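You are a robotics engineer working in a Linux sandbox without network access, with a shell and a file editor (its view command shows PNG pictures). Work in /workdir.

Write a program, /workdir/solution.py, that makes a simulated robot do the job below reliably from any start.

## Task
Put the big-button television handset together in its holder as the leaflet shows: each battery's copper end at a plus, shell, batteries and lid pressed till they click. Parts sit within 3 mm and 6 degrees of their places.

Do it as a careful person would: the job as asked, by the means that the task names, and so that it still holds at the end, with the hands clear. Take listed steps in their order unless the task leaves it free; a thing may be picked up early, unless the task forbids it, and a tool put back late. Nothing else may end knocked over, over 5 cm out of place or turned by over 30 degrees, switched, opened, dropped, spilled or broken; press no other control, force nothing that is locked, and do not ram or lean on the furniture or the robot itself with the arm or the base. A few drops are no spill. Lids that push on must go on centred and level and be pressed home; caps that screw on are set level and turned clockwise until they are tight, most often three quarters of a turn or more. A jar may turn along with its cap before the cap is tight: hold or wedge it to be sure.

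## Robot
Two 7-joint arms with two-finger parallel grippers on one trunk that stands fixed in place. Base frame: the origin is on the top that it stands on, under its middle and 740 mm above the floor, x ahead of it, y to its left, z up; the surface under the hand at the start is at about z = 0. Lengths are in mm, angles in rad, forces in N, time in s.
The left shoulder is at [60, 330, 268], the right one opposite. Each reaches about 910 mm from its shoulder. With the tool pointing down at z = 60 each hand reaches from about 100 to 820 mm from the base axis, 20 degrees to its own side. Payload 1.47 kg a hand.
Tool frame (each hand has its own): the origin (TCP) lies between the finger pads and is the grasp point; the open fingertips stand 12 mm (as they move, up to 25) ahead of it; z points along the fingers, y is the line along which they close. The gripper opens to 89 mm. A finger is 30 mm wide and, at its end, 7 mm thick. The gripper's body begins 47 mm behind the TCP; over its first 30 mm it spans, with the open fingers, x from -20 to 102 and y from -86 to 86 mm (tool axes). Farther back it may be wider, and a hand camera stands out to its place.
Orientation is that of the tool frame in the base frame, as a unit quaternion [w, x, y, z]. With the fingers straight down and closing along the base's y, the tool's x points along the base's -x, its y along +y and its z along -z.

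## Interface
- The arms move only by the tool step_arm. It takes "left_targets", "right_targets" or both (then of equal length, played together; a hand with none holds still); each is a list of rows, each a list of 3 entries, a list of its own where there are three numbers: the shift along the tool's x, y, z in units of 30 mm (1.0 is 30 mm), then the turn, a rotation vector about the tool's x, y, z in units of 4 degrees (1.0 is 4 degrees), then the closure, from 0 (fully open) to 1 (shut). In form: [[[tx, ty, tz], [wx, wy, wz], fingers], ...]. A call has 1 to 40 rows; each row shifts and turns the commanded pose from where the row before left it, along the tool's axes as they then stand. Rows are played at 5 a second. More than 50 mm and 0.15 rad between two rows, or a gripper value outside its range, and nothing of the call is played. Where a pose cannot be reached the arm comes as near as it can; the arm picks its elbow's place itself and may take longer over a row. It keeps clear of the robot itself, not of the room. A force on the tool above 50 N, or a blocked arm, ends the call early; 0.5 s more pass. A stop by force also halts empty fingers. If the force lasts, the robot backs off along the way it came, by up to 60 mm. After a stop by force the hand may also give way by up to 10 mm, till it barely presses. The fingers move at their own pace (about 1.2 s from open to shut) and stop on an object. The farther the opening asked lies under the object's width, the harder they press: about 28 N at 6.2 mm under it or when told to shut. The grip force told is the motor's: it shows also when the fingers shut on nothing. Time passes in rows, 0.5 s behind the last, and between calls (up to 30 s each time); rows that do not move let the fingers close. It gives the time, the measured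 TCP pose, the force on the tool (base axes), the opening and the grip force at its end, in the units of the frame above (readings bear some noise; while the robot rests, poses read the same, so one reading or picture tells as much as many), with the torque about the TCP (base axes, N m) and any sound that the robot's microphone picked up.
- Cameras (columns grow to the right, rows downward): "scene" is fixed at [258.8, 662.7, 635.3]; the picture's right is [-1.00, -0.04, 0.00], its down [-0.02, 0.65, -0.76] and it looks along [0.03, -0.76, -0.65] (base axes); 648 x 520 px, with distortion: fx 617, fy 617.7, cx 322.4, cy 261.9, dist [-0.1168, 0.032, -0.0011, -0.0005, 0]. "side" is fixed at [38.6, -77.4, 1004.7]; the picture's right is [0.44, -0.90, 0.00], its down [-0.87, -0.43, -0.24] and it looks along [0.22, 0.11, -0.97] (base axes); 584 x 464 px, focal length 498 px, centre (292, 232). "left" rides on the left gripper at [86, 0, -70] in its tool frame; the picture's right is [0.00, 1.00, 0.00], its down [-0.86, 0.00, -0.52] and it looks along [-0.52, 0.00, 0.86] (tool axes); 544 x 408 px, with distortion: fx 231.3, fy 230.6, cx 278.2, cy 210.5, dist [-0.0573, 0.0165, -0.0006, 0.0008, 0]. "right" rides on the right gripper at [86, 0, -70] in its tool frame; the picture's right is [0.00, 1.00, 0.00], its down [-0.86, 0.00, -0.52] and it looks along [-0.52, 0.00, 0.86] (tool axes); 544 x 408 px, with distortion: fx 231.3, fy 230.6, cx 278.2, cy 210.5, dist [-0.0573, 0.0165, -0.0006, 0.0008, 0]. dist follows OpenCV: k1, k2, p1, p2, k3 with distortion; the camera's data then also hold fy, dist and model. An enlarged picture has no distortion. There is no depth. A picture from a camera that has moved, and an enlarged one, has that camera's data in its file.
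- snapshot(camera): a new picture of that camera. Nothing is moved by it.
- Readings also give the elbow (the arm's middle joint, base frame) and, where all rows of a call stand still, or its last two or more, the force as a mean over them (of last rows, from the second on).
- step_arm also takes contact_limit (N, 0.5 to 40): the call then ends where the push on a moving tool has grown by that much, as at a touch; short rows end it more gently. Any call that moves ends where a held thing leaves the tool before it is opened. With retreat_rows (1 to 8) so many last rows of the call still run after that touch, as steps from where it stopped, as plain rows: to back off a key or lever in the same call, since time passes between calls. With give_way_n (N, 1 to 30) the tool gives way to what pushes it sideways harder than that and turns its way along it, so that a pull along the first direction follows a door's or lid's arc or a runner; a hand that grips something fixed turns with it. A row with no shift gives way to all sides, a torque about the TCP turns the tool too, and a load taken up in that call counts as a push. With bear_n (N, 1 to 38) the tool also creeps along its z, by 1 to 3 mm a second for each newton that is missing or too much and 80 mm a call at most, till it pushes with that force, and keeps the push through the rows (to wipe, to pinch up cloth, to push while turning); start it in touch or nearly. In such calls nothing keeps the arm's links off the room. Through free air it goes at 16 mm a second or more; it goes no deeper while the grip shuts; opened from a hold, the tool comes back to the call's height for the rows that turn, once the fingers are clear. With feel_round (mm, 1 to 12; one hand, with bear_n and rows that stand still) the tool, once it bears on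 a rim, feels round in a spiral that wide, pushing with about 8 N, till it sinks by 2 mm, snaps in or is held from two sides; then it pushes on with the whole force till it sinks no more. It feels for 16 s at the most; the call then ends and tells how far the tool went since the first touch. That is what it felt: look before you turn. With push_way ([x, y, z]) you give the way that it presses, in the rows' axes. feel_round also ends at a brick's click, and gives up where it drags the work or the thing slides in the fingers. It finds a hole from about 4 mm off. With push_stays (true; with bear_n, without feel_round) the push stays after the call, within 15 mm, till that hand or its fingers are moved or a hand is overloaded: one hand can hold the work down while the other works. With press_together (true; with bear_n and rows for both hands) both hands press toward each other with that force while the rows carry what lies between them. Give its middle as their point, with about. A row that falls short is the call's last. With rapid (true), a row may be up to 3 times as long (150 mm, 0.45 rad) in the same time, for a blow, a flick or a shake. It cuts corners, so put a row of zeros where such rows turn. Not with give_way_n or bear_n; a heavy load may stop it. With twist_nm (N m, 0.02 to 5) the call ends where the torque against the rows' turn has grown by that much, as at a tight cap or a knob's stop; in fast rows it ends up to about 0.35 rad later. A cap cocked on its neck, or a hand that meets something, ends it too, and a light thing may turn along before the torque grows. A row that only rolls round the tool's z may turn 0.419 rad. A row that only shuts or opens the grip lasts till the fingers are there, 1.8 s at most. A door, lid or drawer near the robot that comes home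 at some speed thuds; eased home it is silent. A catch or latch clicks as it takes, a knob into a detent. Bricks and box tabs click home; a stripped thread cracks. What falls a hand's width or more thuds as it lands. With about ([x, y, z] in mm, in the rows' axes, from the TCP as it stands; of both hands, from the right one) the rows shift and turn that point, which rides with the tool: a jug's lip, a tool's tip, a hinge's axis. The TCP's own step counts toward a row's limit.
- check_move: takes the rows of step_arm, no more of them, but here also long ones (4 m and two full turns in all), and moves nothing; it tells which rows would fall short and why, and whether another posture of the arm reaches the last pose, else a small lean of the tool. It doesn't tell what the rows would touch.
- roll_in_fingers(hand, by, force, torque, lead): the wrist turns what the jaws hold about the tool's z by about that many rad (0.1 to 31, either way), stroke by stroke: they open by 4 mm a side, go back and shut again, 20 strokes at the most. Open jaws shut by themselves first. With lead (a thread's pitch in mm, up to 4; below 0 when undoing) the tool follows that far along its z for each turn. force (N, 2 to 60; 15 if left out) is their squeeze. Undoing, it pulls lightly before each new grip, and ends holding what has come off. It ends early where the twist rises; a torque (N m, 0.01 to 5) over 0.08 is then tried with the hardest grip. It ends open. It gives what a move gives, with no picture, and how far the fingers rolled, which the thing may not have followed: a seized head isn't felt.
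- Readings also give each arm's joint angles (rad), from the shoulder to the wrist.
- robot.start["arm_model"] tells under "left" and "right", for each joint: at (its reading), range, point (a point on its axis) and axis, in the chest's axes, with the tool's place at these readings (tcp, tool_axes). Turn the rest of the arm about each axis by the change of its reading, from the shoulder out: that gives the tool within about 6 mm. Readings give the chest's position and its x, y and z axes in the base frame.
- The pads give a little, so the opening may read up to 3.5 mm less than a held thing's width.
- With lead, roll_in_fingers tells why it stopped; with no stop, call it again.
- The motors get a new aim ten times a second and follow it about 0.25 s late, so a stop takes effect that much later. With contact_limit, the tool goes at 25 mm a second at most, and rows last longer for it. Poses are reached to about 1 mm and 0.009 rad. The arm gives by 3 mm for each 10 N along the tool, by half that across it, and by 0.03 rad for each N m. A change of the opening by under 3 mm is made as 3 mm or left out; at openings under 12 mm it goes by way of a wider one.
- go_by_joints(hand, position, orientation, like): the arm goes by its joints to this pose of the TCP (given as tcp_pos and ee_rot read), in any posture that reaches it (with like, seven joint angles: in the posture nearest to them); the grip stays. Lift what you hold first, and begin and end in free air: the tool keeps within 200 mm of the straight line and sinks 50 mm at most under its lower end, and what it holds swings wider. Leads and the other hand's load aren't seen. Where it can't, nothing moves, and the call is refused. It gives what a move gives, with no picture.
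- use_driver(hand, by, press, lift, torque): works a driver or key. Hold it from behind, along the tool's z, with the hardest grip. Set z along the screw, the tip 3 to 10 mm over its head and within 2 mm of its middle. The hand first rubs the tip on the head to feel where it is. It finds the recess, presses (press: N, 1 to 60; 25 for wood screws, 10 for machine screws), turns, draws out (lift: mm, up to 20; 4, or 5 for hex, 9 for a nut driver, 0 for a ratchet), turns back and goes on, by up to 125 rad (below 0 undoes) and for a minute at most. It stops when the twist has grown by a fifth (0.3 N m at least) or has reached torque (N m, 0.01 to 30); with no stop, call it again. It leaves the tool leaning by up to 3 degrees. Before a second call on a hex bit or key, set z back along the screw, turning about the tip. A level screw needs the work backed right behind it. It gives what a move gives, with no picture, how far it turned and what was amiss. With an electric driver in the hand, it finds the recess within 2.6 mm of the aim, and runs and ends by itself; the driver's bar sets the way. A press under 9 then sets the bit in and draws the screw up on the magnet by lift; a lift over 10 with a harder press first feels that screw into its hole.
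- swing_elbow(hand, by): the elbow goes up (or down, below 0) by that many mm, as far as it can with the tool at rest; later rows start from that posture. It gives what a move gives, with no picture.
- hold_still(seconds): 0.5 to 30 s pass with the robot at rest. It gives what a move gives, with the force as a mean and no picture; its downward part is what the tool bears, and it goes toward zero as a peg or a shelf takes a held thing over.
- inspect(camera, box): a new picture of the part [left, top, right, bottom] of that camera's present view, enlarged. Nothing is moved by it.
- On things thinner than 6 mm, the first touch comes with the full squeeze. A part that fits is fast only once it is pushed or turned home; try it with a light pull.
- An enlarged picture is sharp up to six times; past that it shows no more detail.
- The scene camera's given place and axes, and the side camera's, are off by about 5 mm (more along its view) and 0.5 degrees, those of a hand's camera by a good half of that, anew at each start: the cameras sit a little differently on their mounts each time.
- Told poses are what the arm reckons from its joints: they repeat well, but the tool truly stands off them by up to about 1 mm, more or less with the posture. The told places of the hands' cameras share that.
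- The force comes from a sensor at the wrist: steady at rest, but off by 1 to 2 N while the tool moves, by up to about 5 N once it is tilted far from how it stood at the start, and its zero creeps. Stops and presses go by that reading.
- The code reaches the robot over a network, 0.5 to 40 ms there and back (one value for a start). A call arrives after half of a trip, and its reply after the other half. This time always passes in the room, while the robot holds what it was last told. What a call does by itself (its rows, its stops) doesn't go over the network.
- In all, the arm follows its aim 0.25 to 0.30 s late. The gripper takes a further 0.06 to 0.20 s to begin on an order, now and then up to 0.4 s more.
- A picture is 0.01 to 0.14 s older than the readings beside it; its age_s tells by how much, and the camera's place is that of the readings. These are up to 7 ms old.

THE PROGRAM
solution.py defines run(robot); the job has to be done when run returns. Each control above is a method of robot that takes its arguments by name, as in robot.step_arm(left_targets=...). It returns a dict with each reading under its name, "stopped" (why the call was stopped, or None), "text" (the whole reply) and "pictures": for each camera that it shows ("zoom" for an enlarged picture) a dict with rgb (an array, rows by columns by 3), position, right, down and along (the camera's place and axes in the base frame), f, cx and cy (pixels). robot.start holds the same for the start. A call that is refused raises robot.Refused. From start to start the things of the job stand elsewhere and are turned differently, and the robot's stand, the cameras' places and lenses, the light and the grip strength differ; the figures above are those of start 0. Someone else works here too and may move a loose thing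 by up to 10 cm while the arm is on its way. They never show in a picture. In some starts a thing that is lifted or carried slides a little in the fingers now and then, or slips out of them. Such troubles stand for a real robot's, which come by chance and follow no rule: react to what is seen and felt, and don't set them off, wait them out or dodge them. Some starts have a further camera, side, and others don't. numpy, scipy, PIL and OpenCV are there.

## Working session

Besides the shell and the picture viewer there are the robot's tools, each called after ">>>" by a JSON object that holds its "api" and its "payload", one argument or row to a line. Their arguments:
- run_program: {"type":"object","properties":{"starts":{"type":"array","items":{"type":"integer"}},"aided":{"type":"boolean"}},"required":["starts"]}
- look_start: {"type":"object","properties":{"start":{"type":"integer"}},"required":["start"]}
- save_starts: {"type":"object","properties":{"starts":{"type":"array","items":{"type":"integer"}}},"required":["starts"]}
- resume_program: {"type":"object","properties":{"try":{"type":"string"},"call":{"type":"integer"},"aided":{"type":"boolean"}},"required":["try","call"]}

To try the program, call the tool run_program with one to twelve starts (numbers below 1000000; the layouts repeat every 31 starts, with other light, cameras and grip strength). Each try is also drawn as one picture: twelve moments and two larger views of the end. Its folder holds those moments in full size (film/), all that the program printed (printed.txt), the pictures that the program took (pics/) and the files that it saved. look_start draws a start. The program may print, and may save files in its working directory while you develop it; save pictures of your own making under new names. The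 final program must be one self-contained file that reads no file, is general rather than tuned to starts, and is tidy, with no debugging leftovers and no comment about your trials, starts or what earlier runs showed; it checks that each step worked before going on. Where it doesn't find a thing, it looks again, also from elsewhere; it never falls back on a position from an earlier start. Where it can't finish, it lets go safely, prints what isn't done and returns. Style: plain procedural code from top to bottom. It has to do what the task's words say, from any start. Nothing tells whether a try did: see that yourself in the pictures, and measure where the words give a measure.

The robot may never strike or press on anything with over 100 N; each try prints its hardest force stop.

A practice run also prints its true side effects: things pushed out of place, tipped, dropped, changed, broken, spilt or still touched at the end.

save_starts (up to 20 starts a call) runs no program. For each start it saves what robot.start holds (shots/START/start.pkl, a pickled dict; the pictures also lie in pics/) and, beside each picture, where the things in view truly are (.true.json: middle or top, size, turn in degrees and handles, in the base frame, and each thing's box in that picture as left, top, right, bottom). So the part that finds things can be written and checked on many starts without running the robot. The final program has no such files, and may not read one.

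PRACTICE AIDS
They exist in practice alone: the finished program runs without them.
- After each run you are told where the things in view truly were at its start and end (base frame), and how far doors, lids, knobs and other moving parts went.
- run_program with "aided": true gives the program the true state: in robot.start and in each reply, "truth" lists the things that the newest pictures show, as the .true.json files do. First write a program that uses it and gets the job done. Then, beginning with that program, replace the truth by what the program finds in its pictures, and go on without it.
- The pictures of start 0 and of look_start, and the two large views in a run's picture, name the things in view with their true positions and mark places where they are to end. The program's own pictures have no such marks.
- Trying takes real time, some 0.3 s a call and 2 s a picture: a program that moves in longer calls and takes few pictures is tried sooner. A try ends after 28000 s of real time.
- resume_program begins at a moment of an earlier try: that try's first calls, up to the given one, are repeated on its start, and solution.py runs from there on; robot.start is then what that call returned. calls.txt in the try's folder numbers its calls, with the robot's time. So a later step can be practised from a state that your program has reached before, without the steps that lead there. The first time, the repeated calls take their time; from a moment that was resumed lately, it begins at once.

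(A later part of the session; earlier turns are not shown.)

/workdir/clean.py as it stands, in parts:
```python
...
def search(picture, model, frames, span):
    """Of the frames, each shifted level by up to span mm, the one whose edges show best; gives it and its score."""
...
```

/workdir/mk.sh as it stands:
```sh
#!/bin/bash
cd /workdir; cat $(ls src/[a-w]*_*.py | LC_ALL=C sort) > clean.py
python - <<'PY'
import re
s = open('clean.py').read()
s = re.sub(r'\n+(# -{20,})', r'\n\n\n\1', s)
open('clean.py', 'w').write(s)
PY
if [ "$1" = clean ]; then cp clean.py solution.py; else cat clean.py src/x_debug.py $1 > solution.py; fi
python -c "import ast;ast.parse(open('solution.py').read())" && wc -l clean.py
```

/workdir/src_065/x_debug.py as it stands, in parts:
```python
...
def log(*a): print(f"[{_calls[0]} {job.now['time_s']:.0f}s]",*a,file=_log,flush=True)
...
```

>>> {"api": "run_program", "payload": {
  "starts": [174,175,176,177,178,179,180,181,182,183],
  "aided": false
}}

```text
start 174: the program ran to its end; ended at 378 s after 309 calls; force stops 0; side effects: none; picture: runs/079_start174/film.png
truly, at the start (base frame, mm): round button middle [388.0, 195.0, 8.0], turned -53.0 degrees; rocker button middle [150.0, 103.0, 8.0], turned 3.0 degrees; rocker button middle [389.0, 262.0, 8.0], turned -43.0 degrees; big round button middle [247.0, 79.0, 8.0], turned 121.0 degrees; square button middle [483.0, 163.0, 8.0], turned -81.0 degrees; square button middle [270.0, 159.0, 8.0], turned -160.0 degrees; square button middle [430.0, 144.0, 8.0], turned 132.0 degrees; square button middle [358.0, 114.0, 8.0], turned -68.0 degrees; circuit board middle [463.0, 11.0, 17.0], turned -96.0 degrees; handset back shell middle [175.0, -55.0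, 10.0], turned 29.0 degrees; copper-ended battery middle [397.0, -307.0, 5.0], turned -39.0 degrees; copper-ended battery middle [232.0, -218.0, 13.0], turned -87.0 degrees; battery lid middle [297.0, -215.0, 18.0], turned -87.0 degrees; handset leaflet middle [617.0, -36.0, 133.0], turned -90.0 degrees; handset front shell middle [355.0, -40.0, 24.0], turned -90.0 degrees; router middle [574.0, -338.0, 80.0], turned -90.0 degrees
truly, at the end (base frame, mm): round button middle [366.0, -113.0, 19.0], turned -88.0 degrees; rocker button middle [368.0, -79.0, 19.0], turned -90.0 degrees; rocker button middle [343.0, -79.0, 19.0], turned -90.0 degrees; big round button middle [356.0, -41.0, 19.0], turned 90.0 degrees; square button middle [368.0, -9.0, 19.0], turned -90.0 degrees; square button middle [343.0, -9.0, 19.0], turned -179.0 degrees; square button middle [368.0, 19.0, 19.0], turned 90.0 degrees; square button middle [343.0, 19.0, 19.0], turned -89.0 degrees; circuit board middle [355.0, -39.0, 32.0], turned -90.0 degrees; handset back shell middle [356.0, -39.0, 33.0], turned -90.0 degrees; copper-ended battery middle [363.0, 10.0, 37.0], turned 90.0 degrees; copper-ended battery middle [348.0, 10.0, 37.0], turned -90.0 degrees; battery lid middle [355.0, 10.0, 44.0], turned -90.0 degrees; network plug middle [410.0, -523.0, 7.0], turned -90.0 degrees; video lead middle [294.0, -405.0, 3.0]
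239 sits first battery; 245 down first battery; The handset is put together.

start 175: the program ran to its end; ended at 474 s after 357 calls; force stops 0; side effects: none; picture: runs/079_start175/film.png
truly, at the start (base frame, mm): round button middle [432.0, 130.0, 8.0], turned 17.0 degrees; rocker button middle [245.0, 164.0, 8.0], turned 102.0 degrees; rocker button middle [498.0, 137.0, 8.0], turned -121.0 degrees; big round button middle [282.0, 77.0, 8.0], turned -107.0 degrees; square button middle [420.0, 216.0, 8.0], turned -130.0 degrees; square button middle [279.0, -87.0, 8.0], turned -62.0 degrees; square button middle [329.0, 119.0, 8.0], turned -115.0 degrees; square button middle [388.0, 119.0, 8.0], turned -54.0 degrees; circuit board middle [453.0, -4.0, 17.0], turned -83.0 degrees; handset back shell middle [136.0, 49.0, 10.0], turned 64.0 degrees; copper-ended battery middle [284.0, -177.0, 5.0], turned -137.0 degrees; copper-ended battery middle [348.0, -275.0, 13.0], turned -88.0 degrees; battery lid middle [413.0, -272.0, 18.0], turned -88.0 degrees; handset front shell middle [355.0, -40.0, 24.0], turned -90.0 degrees; battery rest middle [363.0, -274.0, 9.0], turned -88.0 degrees; router middle [574.0, -338.0, 80.0], turned -90.0 degrees
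truly, at the end (base frame, mm): round button middle [367.0, -113.0, 19.0], turned -1.0 degrees; rocker button middle [368.0, -80.0, 19.0], turned 90.0 degrees; rocker button middle [343.0, -80.0, 19.0], turned -89.0 degrees; big round button middle [355.0, -42.0, 19.0], turned -90.0 degrees; square button middle [368.0, -10.0, 19.0], turned -180.0 degrees; square button middle [343.0, -10.0, 19.0], turned -90.0 degrees; square button middle [368.0, 18.0, 19.0], turned -89.0 degrees; square button middle [343.0, 18.0, 19.0], turned -90.0 degrees; circuit board middle [355.0, -39.0, 32.0], turned -90.0 degrees; handset back shell middle [355.0, -39.0, 33.0], turned -90.0 degrees; copper-ended battery middle [348.0, 10.0, 37.0], turned -90.0 degrees; copper-ended battery middle [362.0, 10.0, 37.0], turned 89.0 degrees; battery lid middle [355.0, 10.0, 43.0], turned -90.0 degrees; network plug middle [410.0, -523.0, 7.0], turned -90.0 degrees; video lead middle [293.0, -405.0, 3.0]
222 sits back shell; 229 down back shell; 241 sits back shell; 247 down back shell; 257 go held thing l; 261 down back shell; 264 show back shell; The handset is put together.

start 176: the program ran to its end; ended at 521 s after 392 calls; force stops 0; side effects: none; picture: runs/079_start176/film.png
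truly, at the start (base frame, mm): round button middle [454.0, -21.0, 8.0], turned -100.0 degrees; rocker button middle [266.0, 64.0, 8.0], turned 147.0 degrees; rocker button middle [404.0, 89.0, 8.0], turned -94.0 degrees; big round button middle [214.0, -81.0, 8.0], turned -115.0 degrees; square button middle [424.0, 141.0, 8.0], turned -21.0 degrees; square button middle [302.0, -18.0, 8.0], turned 80.0 degrees; square button middle [318.0, 127.0, 8.0], turned 105.0 degrees; square button middle [393.0, 44.0, 8.0], turned 27.0 degrees; circuit board middle [443.0, -169.0, 17.0], turned -90.0 degrees; handset back shell middle [135.0, -149.0, 10.0], turned -3.0 degrees; copper-ended battery middle [220.0, -331.0, 5.0], turned 61.0 degrees; copper-ended battery middle [335.0, -288.0, 13.0], turned 156.0 degrees; battery lid middle [405.0, -325.0, 18.0], turned -90.0 degrees; handset leaflet middle [604.0, -52.0, 133.0], turned -90.0 degrees; battery rest middle [355.0, -325.0, 9.0], turned -90.0 degrees; handset front shell middle [355.0, -140.0, 24.0], turned -90.0 degrees
truly, at the end (base frame, mm): round button middle [366.0, -212.0, 19.0], turned -86.0 degrees; rocker button middle [368.0, -179.0, 19.0], turned 90.0 degrees; rocker button middle [343.0, -179.0, 19.0], turned -90.0 degrees; big round button middle [355.0, -141.0, 19.0], turned -180.0 degrees; square button middle [368.0, -109.0, 19.0], turned 0.0 degrees; square button middle [343.0, -109.0, 19.0], turned 89.0 degrees; square button middle [368.0, -81.0, 19.0], turned 90.0 degrees; square button middle [343.0, -81.0, 19.0], turned 0.0 degrees; circuit board middle [355.0, -139.0, 32.0], turned -90.0 degrees; handset back shell middle [355.0, -139.0, 33.0], turned -90.0 degrees; copper-ended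 battery middle [348.0, -90.0, 37.0], turned -90.0 degrees; copper-ended battery middle [362.0, -90.0, 37.0], turned 91.0 degrees; battery lid middle [355.0, -90.0, 43.0], turned -90.0 degrees; video lead middle [294.0, -505.0, 3.0]; network plug middle [410.0, -623.0, 7.0], turned -90.0 degrees; video plug middle [408.0, -557.0, 6.0], turned -90.0 degrees
56 go held thing l; 60 down big; 62 show big; 174 down green; 257 go held thing l; 261 down back shell; 265 show back shell; 309 gras first battery; 334 down first battery; The handset is put together.

start 177: the program ran to its end; ended at 353 s after 272 calls; force stops 0; side effects: none; picture: runs/079_start177/film.png
truly, at the start (base frame, mm): round button middle [573.0, -196.0, 8.0], turned 111.0 degrees; rocker button middle [402.0, -174.0, 8.0], turned 77.0 degrees; rocker button middle [472.0, -197.0, 8.0], turned 162.0 degrees; big round button middle [449.0, -286.0, 8.0], turned 46.0 degrees; square button middle [525.0, -154.0, 8.0], turned -2.0 degrees; square button middle [373.0, -340.0, 8.0], turned -51.0 degrees; square button middle [367.0, -221.0, 8.0], turned -139.0 degrees; square button middle [544.0, -232.0, 8.0], turned 42.0 degrees; circuit board middle [668.0, -300.0, 17.0], turned -48.0 degrees; handset back shell middle [459.0, -531.0, 10.0], turned -36.0 degrees; copper-ended battery middle [613.0, -609.0, 13.0], turned -50.0 degrees; copper-ended battery middle [687.0, -620.0, 5.0], turned 41.0 degrees; battery lid middle [697.0, -538.0, 18.0], turned -50.0 degrees; handset front shell middle [598.0, -378.0, 24.0], turned -45.0 degrees; handset leaflet middle [763.0, -170.0, 133.0], turned -44.0 degrees; battery rest middle [658.0, -570.0, 9.0], turned -50.0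 degrees
truly, at the end (base frame, mm): round button middle [657.0, -422.0, 19.0], turned 45.0 degrees; rocker button middle [617.0, -416.0, 19.0], turned -45.0 degrees; rocker button middle [635.0, -398.0, 19.0], turned 135.0 degrees; big round button middle [600.0, -380.0, 19.0], turned 45.0 degrees; square button middle [586.0, -348.0, 19.0], turned -46.0 degrees; square button middle [568.0, -366.0, 19.0], turned -46.0 degrees; square button middle [566.0, -329.0, 19.0], turned -135.0 degrees; square button middle [548.0, -346.0, 19.0], turned 45.0 degrees; circuit board middle [599.0, -379.0, 32.0], turned -45.0 degrees; handset back shell middle [598.0, -378.0, 33.0], turned -45.0 degrees; copper-ended battery middle [568.0, -339.0, 37.0], turned 135.0 degrees; copper-ended battery middle [558.0, -349.0, 37.0], turned -44.0 degrees; battery lid middle [563.0, -344.0, 43.0], turned -45.0 degrees
The handset is put together.

start 178: the program ran to its end; ended at 321 s after 267 calls; force stops 0; side effects: none; picture: runs/079_start178/film.png
truly, at the start (base frame, mm): round button middle [513.0, -188.0, 8.0], turned 78.0 degrees; rocker button middle [305.0, -398.0, 8.0], turned 174.0 degrees; rocker button middle [488.0, -109.0, 8.0], turned -38.0 degrees; big round button middle [373.0, -303.0, 8.0], turned -65.0 degrees; square button middle [355.0, -161.0, 8.0], turned 94.0 degrees; square button middle [361.0, -357.0, 8.0], turned -175.0 degrees; square button middle [318.0, -312.0, 8.0], turned -2.0 degrees; square button middle [446.0, -181.0, 8.0], turned -32.0 degrees; circuit board middle [651.0, -276.0, 17.0], turned -47.0 degrees; handset back shell middle [420.0, -479.0, 10.0], turned -156.0 degrees; copper-ended battery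 middle [560.0, -654.0, 5.0], turned 128.0 degrees; copper-ended battery middle [745.0, -541.0, 5.0], turned 141.0 degrees; battery lid middle [717.0, -445.0, 18.0], turned -49.0 degrees; handset front shell middle [562.0, -343.0, 24.0], turned -45.0 degrees; battery rest middle [679.0, -478.0, 9.0], turned -49.0 degrees; handset leaflet middle [767.0, -189.0, 133.0], turned -44.0 degrees
truly, at the end (base frame, mm): round button middle [622.0, -387.0, 19.0], turned 46.0 degrees; rocker button middle [600.0, -362.0, 19.0], turned 135.0 degrees; rocker button middle [582.0, -380.0, 19.0], turned -45.0 degrees; big round button middle [564.0, -344.0, 19.0], turned -45.0 degrees; square button middle [550.0, -313.0, 19.0], turned 45.0 degrees; square button middle [532.0, -331.0, 19.0], turned -135.0 degrees; square button middle [531.0, -293.0, 19.0], turned -42.0 degrees; square button middle [513.0, -310.0, 19.0], turned -45.0 degrees; circuit board middle [563.0, -343.0, 32.0], turned -45.0 degrees; handset back shell middle [563.0, -343.0, 33.0], turned -45.0 degrees; copper-ended battery middle [533.0, -303.0, 37.0], turned 135.0 degrees; copper-ended battery middle [523.0, -313.0, 37.0], turned -45.0 degrees; battery lid middle [528.0, -308.0, 43.0], turned -45.0 degrees
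The handset is put together.

start 179: the program ran to its end; ended at 754 s after 522 calls; force stops 0; side effects: none; picture: runs/079_start179/film.png
truly, at the start (base frame, mm): round button middle [448.0, 125.0, 8.0], turned -17.0 degrees; rocker button middle [111.0, 97.0, 8.0], turned 115.0 degrees; rocker button middle [448.0, 201.0, 8.0], turned -112.0 degrees; big round button middle [281.0, 139.0, 8.0], turned -20.0 degrees; square button middle [310.0, 219.0, 8.0], turned 141.0 degrees; square button middle [277.0, -37.0, 8.0], turned 21.0 degrees; square button middle [377.0, 218.0, 8.0], turned -66.0 degrees; square button middle [398.0, 137.0, 8.0], turned -89.0 degrees; circuit board middle [447.0, -19.0, 17.0], turned -94.0 degrees; handset back shell middle [192.0, 10.0, 10.0], turned 101.0 degrees; copper-ended battery middle [235.0, -179.0, 10.0], turned 22.0 degrees; copper-ended battery middle [194.0, -286.0, 5.0], turned 34.0 degrees; battery lid middle [379.0, -214.0, 18.0], turned -94.0 degrees; handset front shell middle [355.0, -40.0, 24.0], turned -90.0 degrees; battery rest middle [329.0, -211.0, 9.0], turned -94.0 degrees; handset leaflet middle [609.0, -61.0, 133.0], turned -87.0 degrees
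truly, at the end (base frame, mm): round button middle [367.0, -112.0, 19.0], turned 1.0 degrees; rocker button middle [368.0, -79.0, 19.0], turned 90.0 degrees; rocker button middle [343.0, -79.0, 19.0], turned -90.0 degrees; big round button middle [355.0, -41.0, 19.0], turned 1.0 degrees; square button middle [368.0, -9.0, 19.0], turned 90.0 degrees; square button middle [343.0, -9.0, 19.0], turned 1.0 degrees; square button middle [368.0, 19.0, 19.0], turned -90.0 degrees; square button middle [343.0, 19.0, 19.0], turned -90.0 degrees; circuit board middle [355.0, -39.0, 32.0], turned -90.0 degrees; handset back shell middle [356.0, -39.0, 33.0], turned -90.0 degrees; copper-ended battery middle [363.0, 10.0, 37.0], turned 90.0 degrees; copper-ended battery middle [348.0, 10.0, 37.0], turned -90.0 degrees; battery lid middle [356.0, 10.0, 43.0], turned -90.0 degrees; network plug middle [410.0, -523.0, 7.0], turned -90.0 degrees; video lead middle [294.0, -405.0, 3.0]
150 go held thing l; 154 down yellow; 156 show yellow; 173 tip yellow; 192 tip yellow; 250 sits circuit board; 256 down circuit board; 286 sits back shell; 292 down back shell; 304 sits back shell; 310 down back shell; 320 go held thing l; 324 down back shell; 327 show back shell; 390 down back shell; 426 gras first battery; 449 down first battery; 482 down second battery; The handset is put together.

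start 180: the program ran to its end; ended at 471 s after 342 calls; force stops 0; side effects: none; picture: runs/079_start180/film.png
truly, at the start (base frame, mm): round button middle [444.0, 104.0, 8.0], turned -113.0 degrees; rocker button middle [122.0, 183.0, 8.0], turned 1.0 degrees; rocker button middle [374.0, 172.0, 8.0], turned -13.0 degrees; big round button middle [325.0, 127.0, 8.0], turned -170.0 degrees; square button middle [432.0, 142.0, 8.0], turned 76.0 degrees; square button middle [254.0, 158.0, 8.0], turned -115.0 degrees; square button middle [365.0, 213.0, 8.0], turned -109.0 degrees; square button middle [380.0, 117.0, 8.0], turned 121.0 degrees; circuit board middle [453.0, -29.0, 17.0], turned -91.0 degrees; handset back shell middle [181.0, -35.0, 10.0], turned -100.0 degrees; copper-ended battery middle [145.0, -236.0, 5.0], turned 80.0 degrees; copper-ended battery middle [246.0, -321.0, 5.0], turned 130.0 degrees; battery lid middle [362.0, -222.0, 18.0], turned -92.0 degrees; handset leaflet middle [615.0, -55.0, 133.0], turned -93.0 degrees; handset front shell middle [355.0, -40.0, 24.0], turned -90.0 degrees; battery rest middle [312.0, -221.0, 9.0], turned -92.0 degrees
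truly, at the end (base frame, mm): round button middle [366.0, -113.0, 19.0], turned -90.0 degrees; rocker button middle [368.0, -80.0, 19.0], turned -90.0 degrees; big round button middle [356.0, -42.0, 19.0], turned -179.0 degrees; square button middle [368.0, -10.0, 19.0], turned 90.0 degrees; square button middle [343.0, -10.0, 19.0], turned -180.0 degrees; square button middle [368.0, 18.0, 19.0], turned -90.0 degrees; square button middle [343.0, 18.0, 19.0], turned 90.0 degrees; circuit board middle [355.0, -40.0, 32.0], turned -90.0 degrees; handset back shell middle [356.0, -41.0, 33.0], turned -90.0 degrees; copper-ended battery middle [348.0, 8.0, 37.0], turned -90.0 degrees; copper-ended battery middle [363.0, 8.0, 37.0], turned 90.0 degrees; battery lid middle [356.0, 8.0, 43.0], turned -90.0 degrees; network plug middle [410.0, -523.0, 7.0], turned -90.0 degrees; video lead middle [293.0, -405.0, 3.0]
88 down second rocker; 247 gras first battery; 269 down first battery; 301 down second battery; The handset is put together.

start 181: the program ran to its end; ended at 517 s after 381 calls; force stops 0; side effects: none; picture: runs/079_start181/film.png
truly, at the start (base frame, mm): round button middle [402.0, 153.0, 8.0], turned 38.0 degrees; rocker button middle [167.0, 239.0, 8.0], turned -95.0 degrees; rocker button middle [327.0, 254.0, 8.0], turned -82.0 degrees; big round button middle [204.0, 100.0, 8.0], turned -124.0 degrees; square button middle [448.0, 249.0, 8.0], turned -33.0 degrees; square button middle [108.0, 128.0, 8.0], turned -53.0 degrees; square button middle [250.0, 203.0, 8.0], turned -8.0 degrees; square button middle [326.0, 198.0, 8.0], turned -122.0 degrees; circuit board middle [409.0, 6.0, 17.0], turned -89.0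 degrees; handset back shell middle [125.0, -56.0, 10.0], turned -98.0 degrees; copper-ended battery middle [211.0, -236.0, 5.0], turned 133.0 degrees; copper-ended battery middle [340.0, -163.0, 13.0], turned -80.0 degrees; battery lid middle [389.0, -162.0, 18.0], turned -82.0 degrees; handset leaflet middle [569.0, 6.0, 133.0], turned -88.0 degrees; battery rest middle [340.0, -168.0, 9.0], turned -82.0 degrees; router middle [524.0, -288.0, 80.0], turned -90.0 degrees
truly, at the end (base frame, mm): round button middle [316.0, -64.0, 19.0], turned 1.0 degrees; rocker button middle [318.0, -31.0, 19.0], turned -90.0 degrees; rocker button middle [292.0, -30.0, 19.0], turned -90.0 degrees; big round button middle [305.0, 7.0, 19.0], turned -91.0 degrees; square button middle [318.0, 40.0, 19.0], turned 0.0 degrees; square button middle [293.0, 40.0, 19.0], turned 0.0 degrees; square button middle [318.0, 68.0, 19.0], turned 0.0 degrees; square button middle [293.0, 68.0, 19.0], turned -180.0 degrees; circuit board middle [305.0, 10.0, 32.0], turned -90.0 degrees; handset back shell middle [305.0, 10.0, 33.0], turned -90.0 degrees; copper-ended battery middle [298.0, 59.0, 37.0], turned -89.0 degrees; copper-ended battery middle [312.0, 59.0, 37.0], turned 90.0 degrees; battery lid middle [305.0, 59.0, 43.0], turned -90.0 degrees; receiver middle [524.0, -645.0, 45.0], turned -90.0 degrees
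73 down first rocker; 286 sits second battery; 292 down second battery; 319 loca battery lid; 361 down battery lid; The handset is put together.

start 182: the program ran to its end; ended at 384 s after 296 calls; force stops 0; side effects: none; picture: runs/079_start182/film.png
truly, at the start (base frame, mm): round button middle [441.0, 128.0, 8.0], turned -25.0 degrees; rocker button middle [144.0, 117.0, 8.0], turned -87.0 degrees; rocker button middle [395.0, 112.0, 8.0], turned 55.0 degrees; big round button middle [340.0, 110.0, 8.0], turned -72.0 degrees; square button middle [380.0, 201.0, 8.0], turned 133.0 degrees; square button middle [240.0, 107.0, 8.0], turned 15.0 degrees; square button middle [241.0, 177.0, 8.0], turned 25.0 degrees; square button middle [445.0, 84.0, 8.0], turned 108.0 degrees; circuit board middle [459.0, -57.0, 17.0], turned -89.0 degrees; handset back shell middle [173.0, -47.0, 10.0], turned -149.0 degrees; copper-ended battery middle [247.0, -154.0, 5.0], turned 37.0 degrees; copper-ended battery middle [446.0, -285.0, 5.0], turned 178.0 degrees; battery lid middle [359.0, -220.0, 18.0], turned -91.0 degrees; handset leaflet middle [600.0, -24.0, 133.0], turned -89.0 degrees; ribbed rest middle [459.0, -57.0, 6.0], turned -89.0 degrees; handset front shell middle [355.0, -40.0, 24.0], turned -90.0 degrees
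truly, at the end (base frame, mm): round button middle [367.0, -112.0, 19.0], turned 3.0 degrees; rocker button middle [343.0, -79.0, 19.0], turned -90.0 degrees; rocker button middle [368.0, -79.0, 19.0], turned 90.0 degrees; big round button middle [356.0, -41.0, 19.0], turned -89.0 degrees; square button middle [368.0, -9.0, 19.0], turned 90.0 degrees; square button middle [343.0, -10.0, 19.0], turned 0.0 degrees; square button middle [368.0, 19.0, 19.0], turned 0.0 degrees; square button middle [343.0, 19.0, 19.0], turned 90.0 degrees; circuit board middle [356.0, -39.0, 32.0], turned -90.0 degrees; handset back shell middle [356.0, -39.0, 33.0], turned -90.0 degrees; copper-ended battery middle [348.0, 10.0, 37.0], turned -90.0 degrees; copper-ended battery middle [362.0, 10.0, 37.0], turned 90.0 degrees; battery lid middle [355.0, 10.0, 43.0], turned -90.0 degrees; network plug middle [410.0, -523.0, 7.0], turned -90.0 degrees; video lead middle [294.0, -405.0, 3.0]
The handset is put together.

start 183: the program ran to its end; ended at 438 s after 329 calls; force stops 0; side effects: none; picture: runs/079_start183/film.png
truly, at the start (base frame, mm): round button middle [410.0, 189.0, 8.0], turned -91.0 degrees; rocker button middle [237.0, 173.0, 8.0], turned 32.0 degrees; rocker button middle [450.0, 93.0, 8.0], turned 32.0 degrees; big round button middle [280.0, 98.0, 8.0], turned -116.0 degrees; square button middle [457.0, 155.0, 8.0], turned 117.0 degrees; square button middle [130.0, 109.0, 8.0], turned 18.0 degrees; square button middle [424.0, 224.0, 8.0], turned -91.0 degrees; square button middle [385.0, 128.0, 8.0], turned -42.0 degrees; circuit board middle [445.0, -65.0, 17.0], turned -90.0 degrees; handset back shell middle [159.0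, -18.0, 10.0], turned 56.0 degrees; copper-ended battery middle [256.0, -213.0, 13.0], turned -93.0 degrees; copper-ended battery middle [414.0, -292.0, 5.0], turned -140.0 degrees; battery lid middle [365.0, -218.0, 18.0], turned -93.0 degrees; handset leaflet middle [613.0, -44.0, 133.0], turned -93.0 degrees; ribbed rest middle [445.0, -65.0, 6.0], turned -90.0 degrees; handset front shell middle [355.0, -40.0, 24.0], turned -90.0 degrees
truly, at the end (base frame, mm): round button middle [366.0, -112.0, 19.0], turned -86.0 degrees; rocker button middle [368.0, -80.0, 19.0], turned 90.0 degrees; rocker button middle [343.0, -80.0, 19.0], turned 90.0 degrees; big round button middle [356.0, -42.0, 19.0], turned -93.0 degrees; square button middle [368.0, -10.0, 19.0], turned 90.0 degrees; square button middle [343.0, -10.0, 19.0], turned 0.0 degrees; square button middle [368.0, 18.0, 19.0], turned -90.0 degrees; square button middle [343.0, 18.0, 19.0], turned -89.0 degrees; circuit board middle [356.0, -40.0, 32.0], turned -90.0 degrees; handset back shell middle [356.0, -39.0, 33.0], turned -90.0 degrees; copper-ended battery middle [348.0, 10.0, 37.0], turned -90.0 degrees; copper-ended battery middle [363.0, 10.0, 37.0], turned 90.0 degrees; battery lid middle [356.0, 10.0, 44.0], turned -90.0 degrees; network plug middle [410.0, -523.0, 7.0], turned -90.0 degrees; video lead middle [293.0, -405.0, 3.0]
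90 go held thing l; 94 down second rocker; 96 show second rocker; 273 loca second battery; 290 down second battery; The handset is put together.
```

```bash
cd /workdir && python - <<'E'
import glob,re
for f in sorted(glob.glob('runs/079*/log.txt')):
    L=[l for l in open(f) if ' step ' in l]
    z=lambda s: re.search(r'\(([-\d.]+),([-\d.]+),([-\d.]+) y',s)[3]
    for i,l in enumerate(L):
        if "{'bear_n': 6}" in l:
            j=i
            while 'lower_in' in L[j]: j+=1
            print(f[14:17],[z(x) for x in L[i-1:j+1]],end=' | ')
    print()
E
grep -n "seen_seated" runs/079_start180/log.txt | cut -c1-130; grep -n "plan circuit" runs/079_start180/log.txt
```

```text
174 ['50.38', '44.78', '44.78', '49.18', '49.08'] | 174 ['54.08', '52.48', '52.48'] | 174 ['68.68', '66.48', '66.58'] | 
175 ['50.94', '45.64', '47.64', '48.44', '49.44', '49.34'] | 175 ['52.24', '46.94', '46.94', '47.64', '49.14', '49.04'] | 
176 ['50.12', '44.72', '45.92', '49.02', '49.02'] | 176 ['50.22', '48.02', '48.02', '48.12', '49.12', '49.02'] | 176 ['50.92', '47.52', '47.62', '47.72', '49.02', '48.92'] | 176 ['55.42', '53.12', '53.12'] | 
177 ['51.22', '51.02', '45.62', '48.42', '49.22'] | 177 ['49.62', '47.92', '47.82'] | 177 ['50.82', '50.32', '48.02', '48.52', '48.52'] | 177 ['50.12', '48.42', '47.92'] | 177 ['59.52', '54.82', '54.82'] | 
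178 ['50.88', '46.48', '49.78', '50.08'] | 178 ['50.18', '47.88', '48.18'] | 
179 ['50.62', '50.72', '44.92', '48.92', '48.92'] | 179 ['50.82', '48.02', '48.22'] | 179 ['50.62', '47.72', '47.72', '48.72', '48.72'] | 179 ['50.52', '50.52', '48.12', '48.82', '48.82'] | 179 ['54.42', '52.62', '52.62'] | 179 ['68.82', '66.62', '66.62'] | 
180 ['51.60', '49.00', '48.90'] | 180 ['69.10', '68.80', '66.70', '66.60'] | 
181 ['50.97', '50.67', '47.77', '48.37', '49.37'] | 181 ['51.57', '47.97', '48.17', '49.77', '49.77'] | 181 ['49.97', '49.67', '48.07', '48.37'] | 181 ['51.47', '47.77', '47.97', '49.07', '49.97', '49.97'] | 181 ['71.07', '70.67', '62.17', '62.27'] | 
182 ['50.50', '45.10', '45.90', '48.60', '48.60'] | 182 ['50.90', '50.50', '45.30', '48.80', '48.70'] | 182 ['51.10', '45.40', '48.30', '49.60', '49.60'] | 182 ['50.40', '50.00', '44.90', '48.80', '48.80'] | 182 ['49.60', '49.30', '44.20', '48.50', '48.50'] | 182 ['68.40', '66.80', '66.80'] | 
183 ['50.35', '48.15', '48.35'] | 183 ['50.95', '50.55', '48.75', '48.85'] | 183 ['49.85', '48.05', '48.45'] | 183 ['49.65', '44.45', '45.45', '47.75', '48.05'] | 
67:[63 61s] fit#40 seen_seated BIG 0.96 (2.49,0.72,11.04 y-179.71 t0.0,0.0) d (-0.41,-0.71,0.04 y0.25 t0.0,0.0)
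83:[77 79s] fit#45 seen_seated ROCKER 0.97 (39.79,13.48,11.12 y-179.67 t0.0,0.0) d (0.21,-0.36,0.12 y0.28 t0.0,0.0)
113:[105 119s] fit#51 seen_seated ROCKER 0.85 (40.21,-11.95,11.08 y-179.97 t0.0,0.0) d (-0.05,0.20,0.08 y0.02 t-0.0,0.0)
135:[129 139s] fit#61 seen_seated ROUND 0.88 (72.98,11.97,11.05 y-89.62 t0.1,-0.0) d (-0.27,-0.08,0.05 y0.31 t0.1,-0.0)
150:[142 154s] fit#66 seen_seated SQUARE 0.95 (-29.24,13.13,11.09 y-89.41 t0.0,-0.0) d (0.02,0.90,0.09 y0.50 t0.0,-0.0)
166:[156 171s] fit#71 seen_seated SQUARE 0.91 (-29.27,-12.21,11.11 y179.96 t0.0,0.0) d (-0.15,0.56,0.11 y-0.04 t0.0,0.0)
182:[170 188s] fit#76 seen_seated SQUARE 0.92 (-57.52,13.15,10.94 y179.65 t-0.0,0.1) d (0.47,-0.10,-0.06 y-0.34 t-0.0,0.1)
198:[184 204s] fit#81 seen_seated SQUARE 0.90 (-57.48,-11.82,11.04 y179.97 t-0.0,0.0) d (0.04,-0.12,0.03 y0.11 t-0.0,-0.0)
200:[187 207s] fit#82 seen_seated BIG 0.88 (2.89,0.48,10.85 y179.69 t0.0,-0.0) d (-0.30,-0.07,-0.15 y-0.18 t0.0,-0.0)
201:[188 207s] fit#83 seen_seated ROCKER 0.89 (40.30,13.25,10.99 y-179.66 t-0.0,0.0) d (0.32,-0.42,-0.01 y0.48 t-0.0,0.0)
202:[189 207s] fit#84 seen_seated ROCKER 0.84 (40.64,-12.26,10.96 y179.87 t0.0,0.0) d (-0.08,0.08,-0.04 y0.01 t0.0,0.0)
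203:[190 207s] fit#85 seen_seated ROUND 0.88 (73.37,11.56,11.01 y-90.14 t0.0,0.0) d (-0.32,-0.25,0.01 y-0.00 t0.0,0.0)
204:[191 207s] fit#86 seen_seated SQUARE 0.90 (-29.60,12.86,11.02 y-89.46 t0.0,-0.1) d (0.13,-0.22,0.02 y0.67 t0.0,-0.1)
205:[192 207s] fit#87 seen_seated SQUARE 0.86 (-29.53,-12.22,11.01 y179.90 t0.0,0.0) d (0.08,0.20,0.01 y0.03 t0.0,0.0)
206:[193 207s] fit#88 seen_seated SQUARE 0.83 (-57.65,13.17,11.03 y179.94 t0.1,0.0) d (0.26,-0.11,0.02 y0.07 t0.1,0.0)
207:[194 207s] fit#89 seen_seated SQUARE 0.86 (-57.35,-11.96,11.00 y179.99 t0.0,0.0) d (-0.09,0.01,0.00 y0.12 t0.0,0.0)
223:[212 228s] fit#94 seen_seated BOARD 0.89 (0.08,1.06,27.03 y0.03 t-0.0,0.0) d (-0.38,0.48,0.04 y0.04 t-0.0,0.0)
239:[230 246s] fit#99 seen_seated BACK 0.97 (0.03,0.88,23.46 y-0.00 t-0.0,0.0) d (-0.33,0.23,0.47 y0.03 t-0.0,0.0)
296:[283 360s] fit#113 seen_seated BATTERY 0.64 (-49.18,-6.63,37.20 y-0.01 t0.1,-0.0) d (0.75,0.08,-0.05 y-0.01 t0.1,-0.0)
331:[315 416s] fit#121 seen_seated BATTERY 0.69 (-49.67,7.76,37.25 y179.93 t0.0,0.0) d (0.22,0.03,0.00 y-0.10 t0.0,0.0)
354:[336 453s] fit#126 seen_seated LID 0.65 (-48.55,0.61,43.06 y-179.95 t0.0,0.0) d (-1.32,0.29,0.06 y-0.01 t0.0,0.0)
208:[195 207s] ==== plan circuit board right 0 (0, 0, 0)  (-11.43,98.00,11.94 y-0.89 t-0.0,-0.0)
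```

```bash
cd /workdir && ./mk.sh clean && awk 'length>120' solution.py; grep -n -i -E "open\(|pickle|truth|debug|log\(" solution.py; python -m pyflakes solution.py 2>/dev/null; cp solution.py final_080.py; cp -r src src_080
```

```text
1328 clean.py
```

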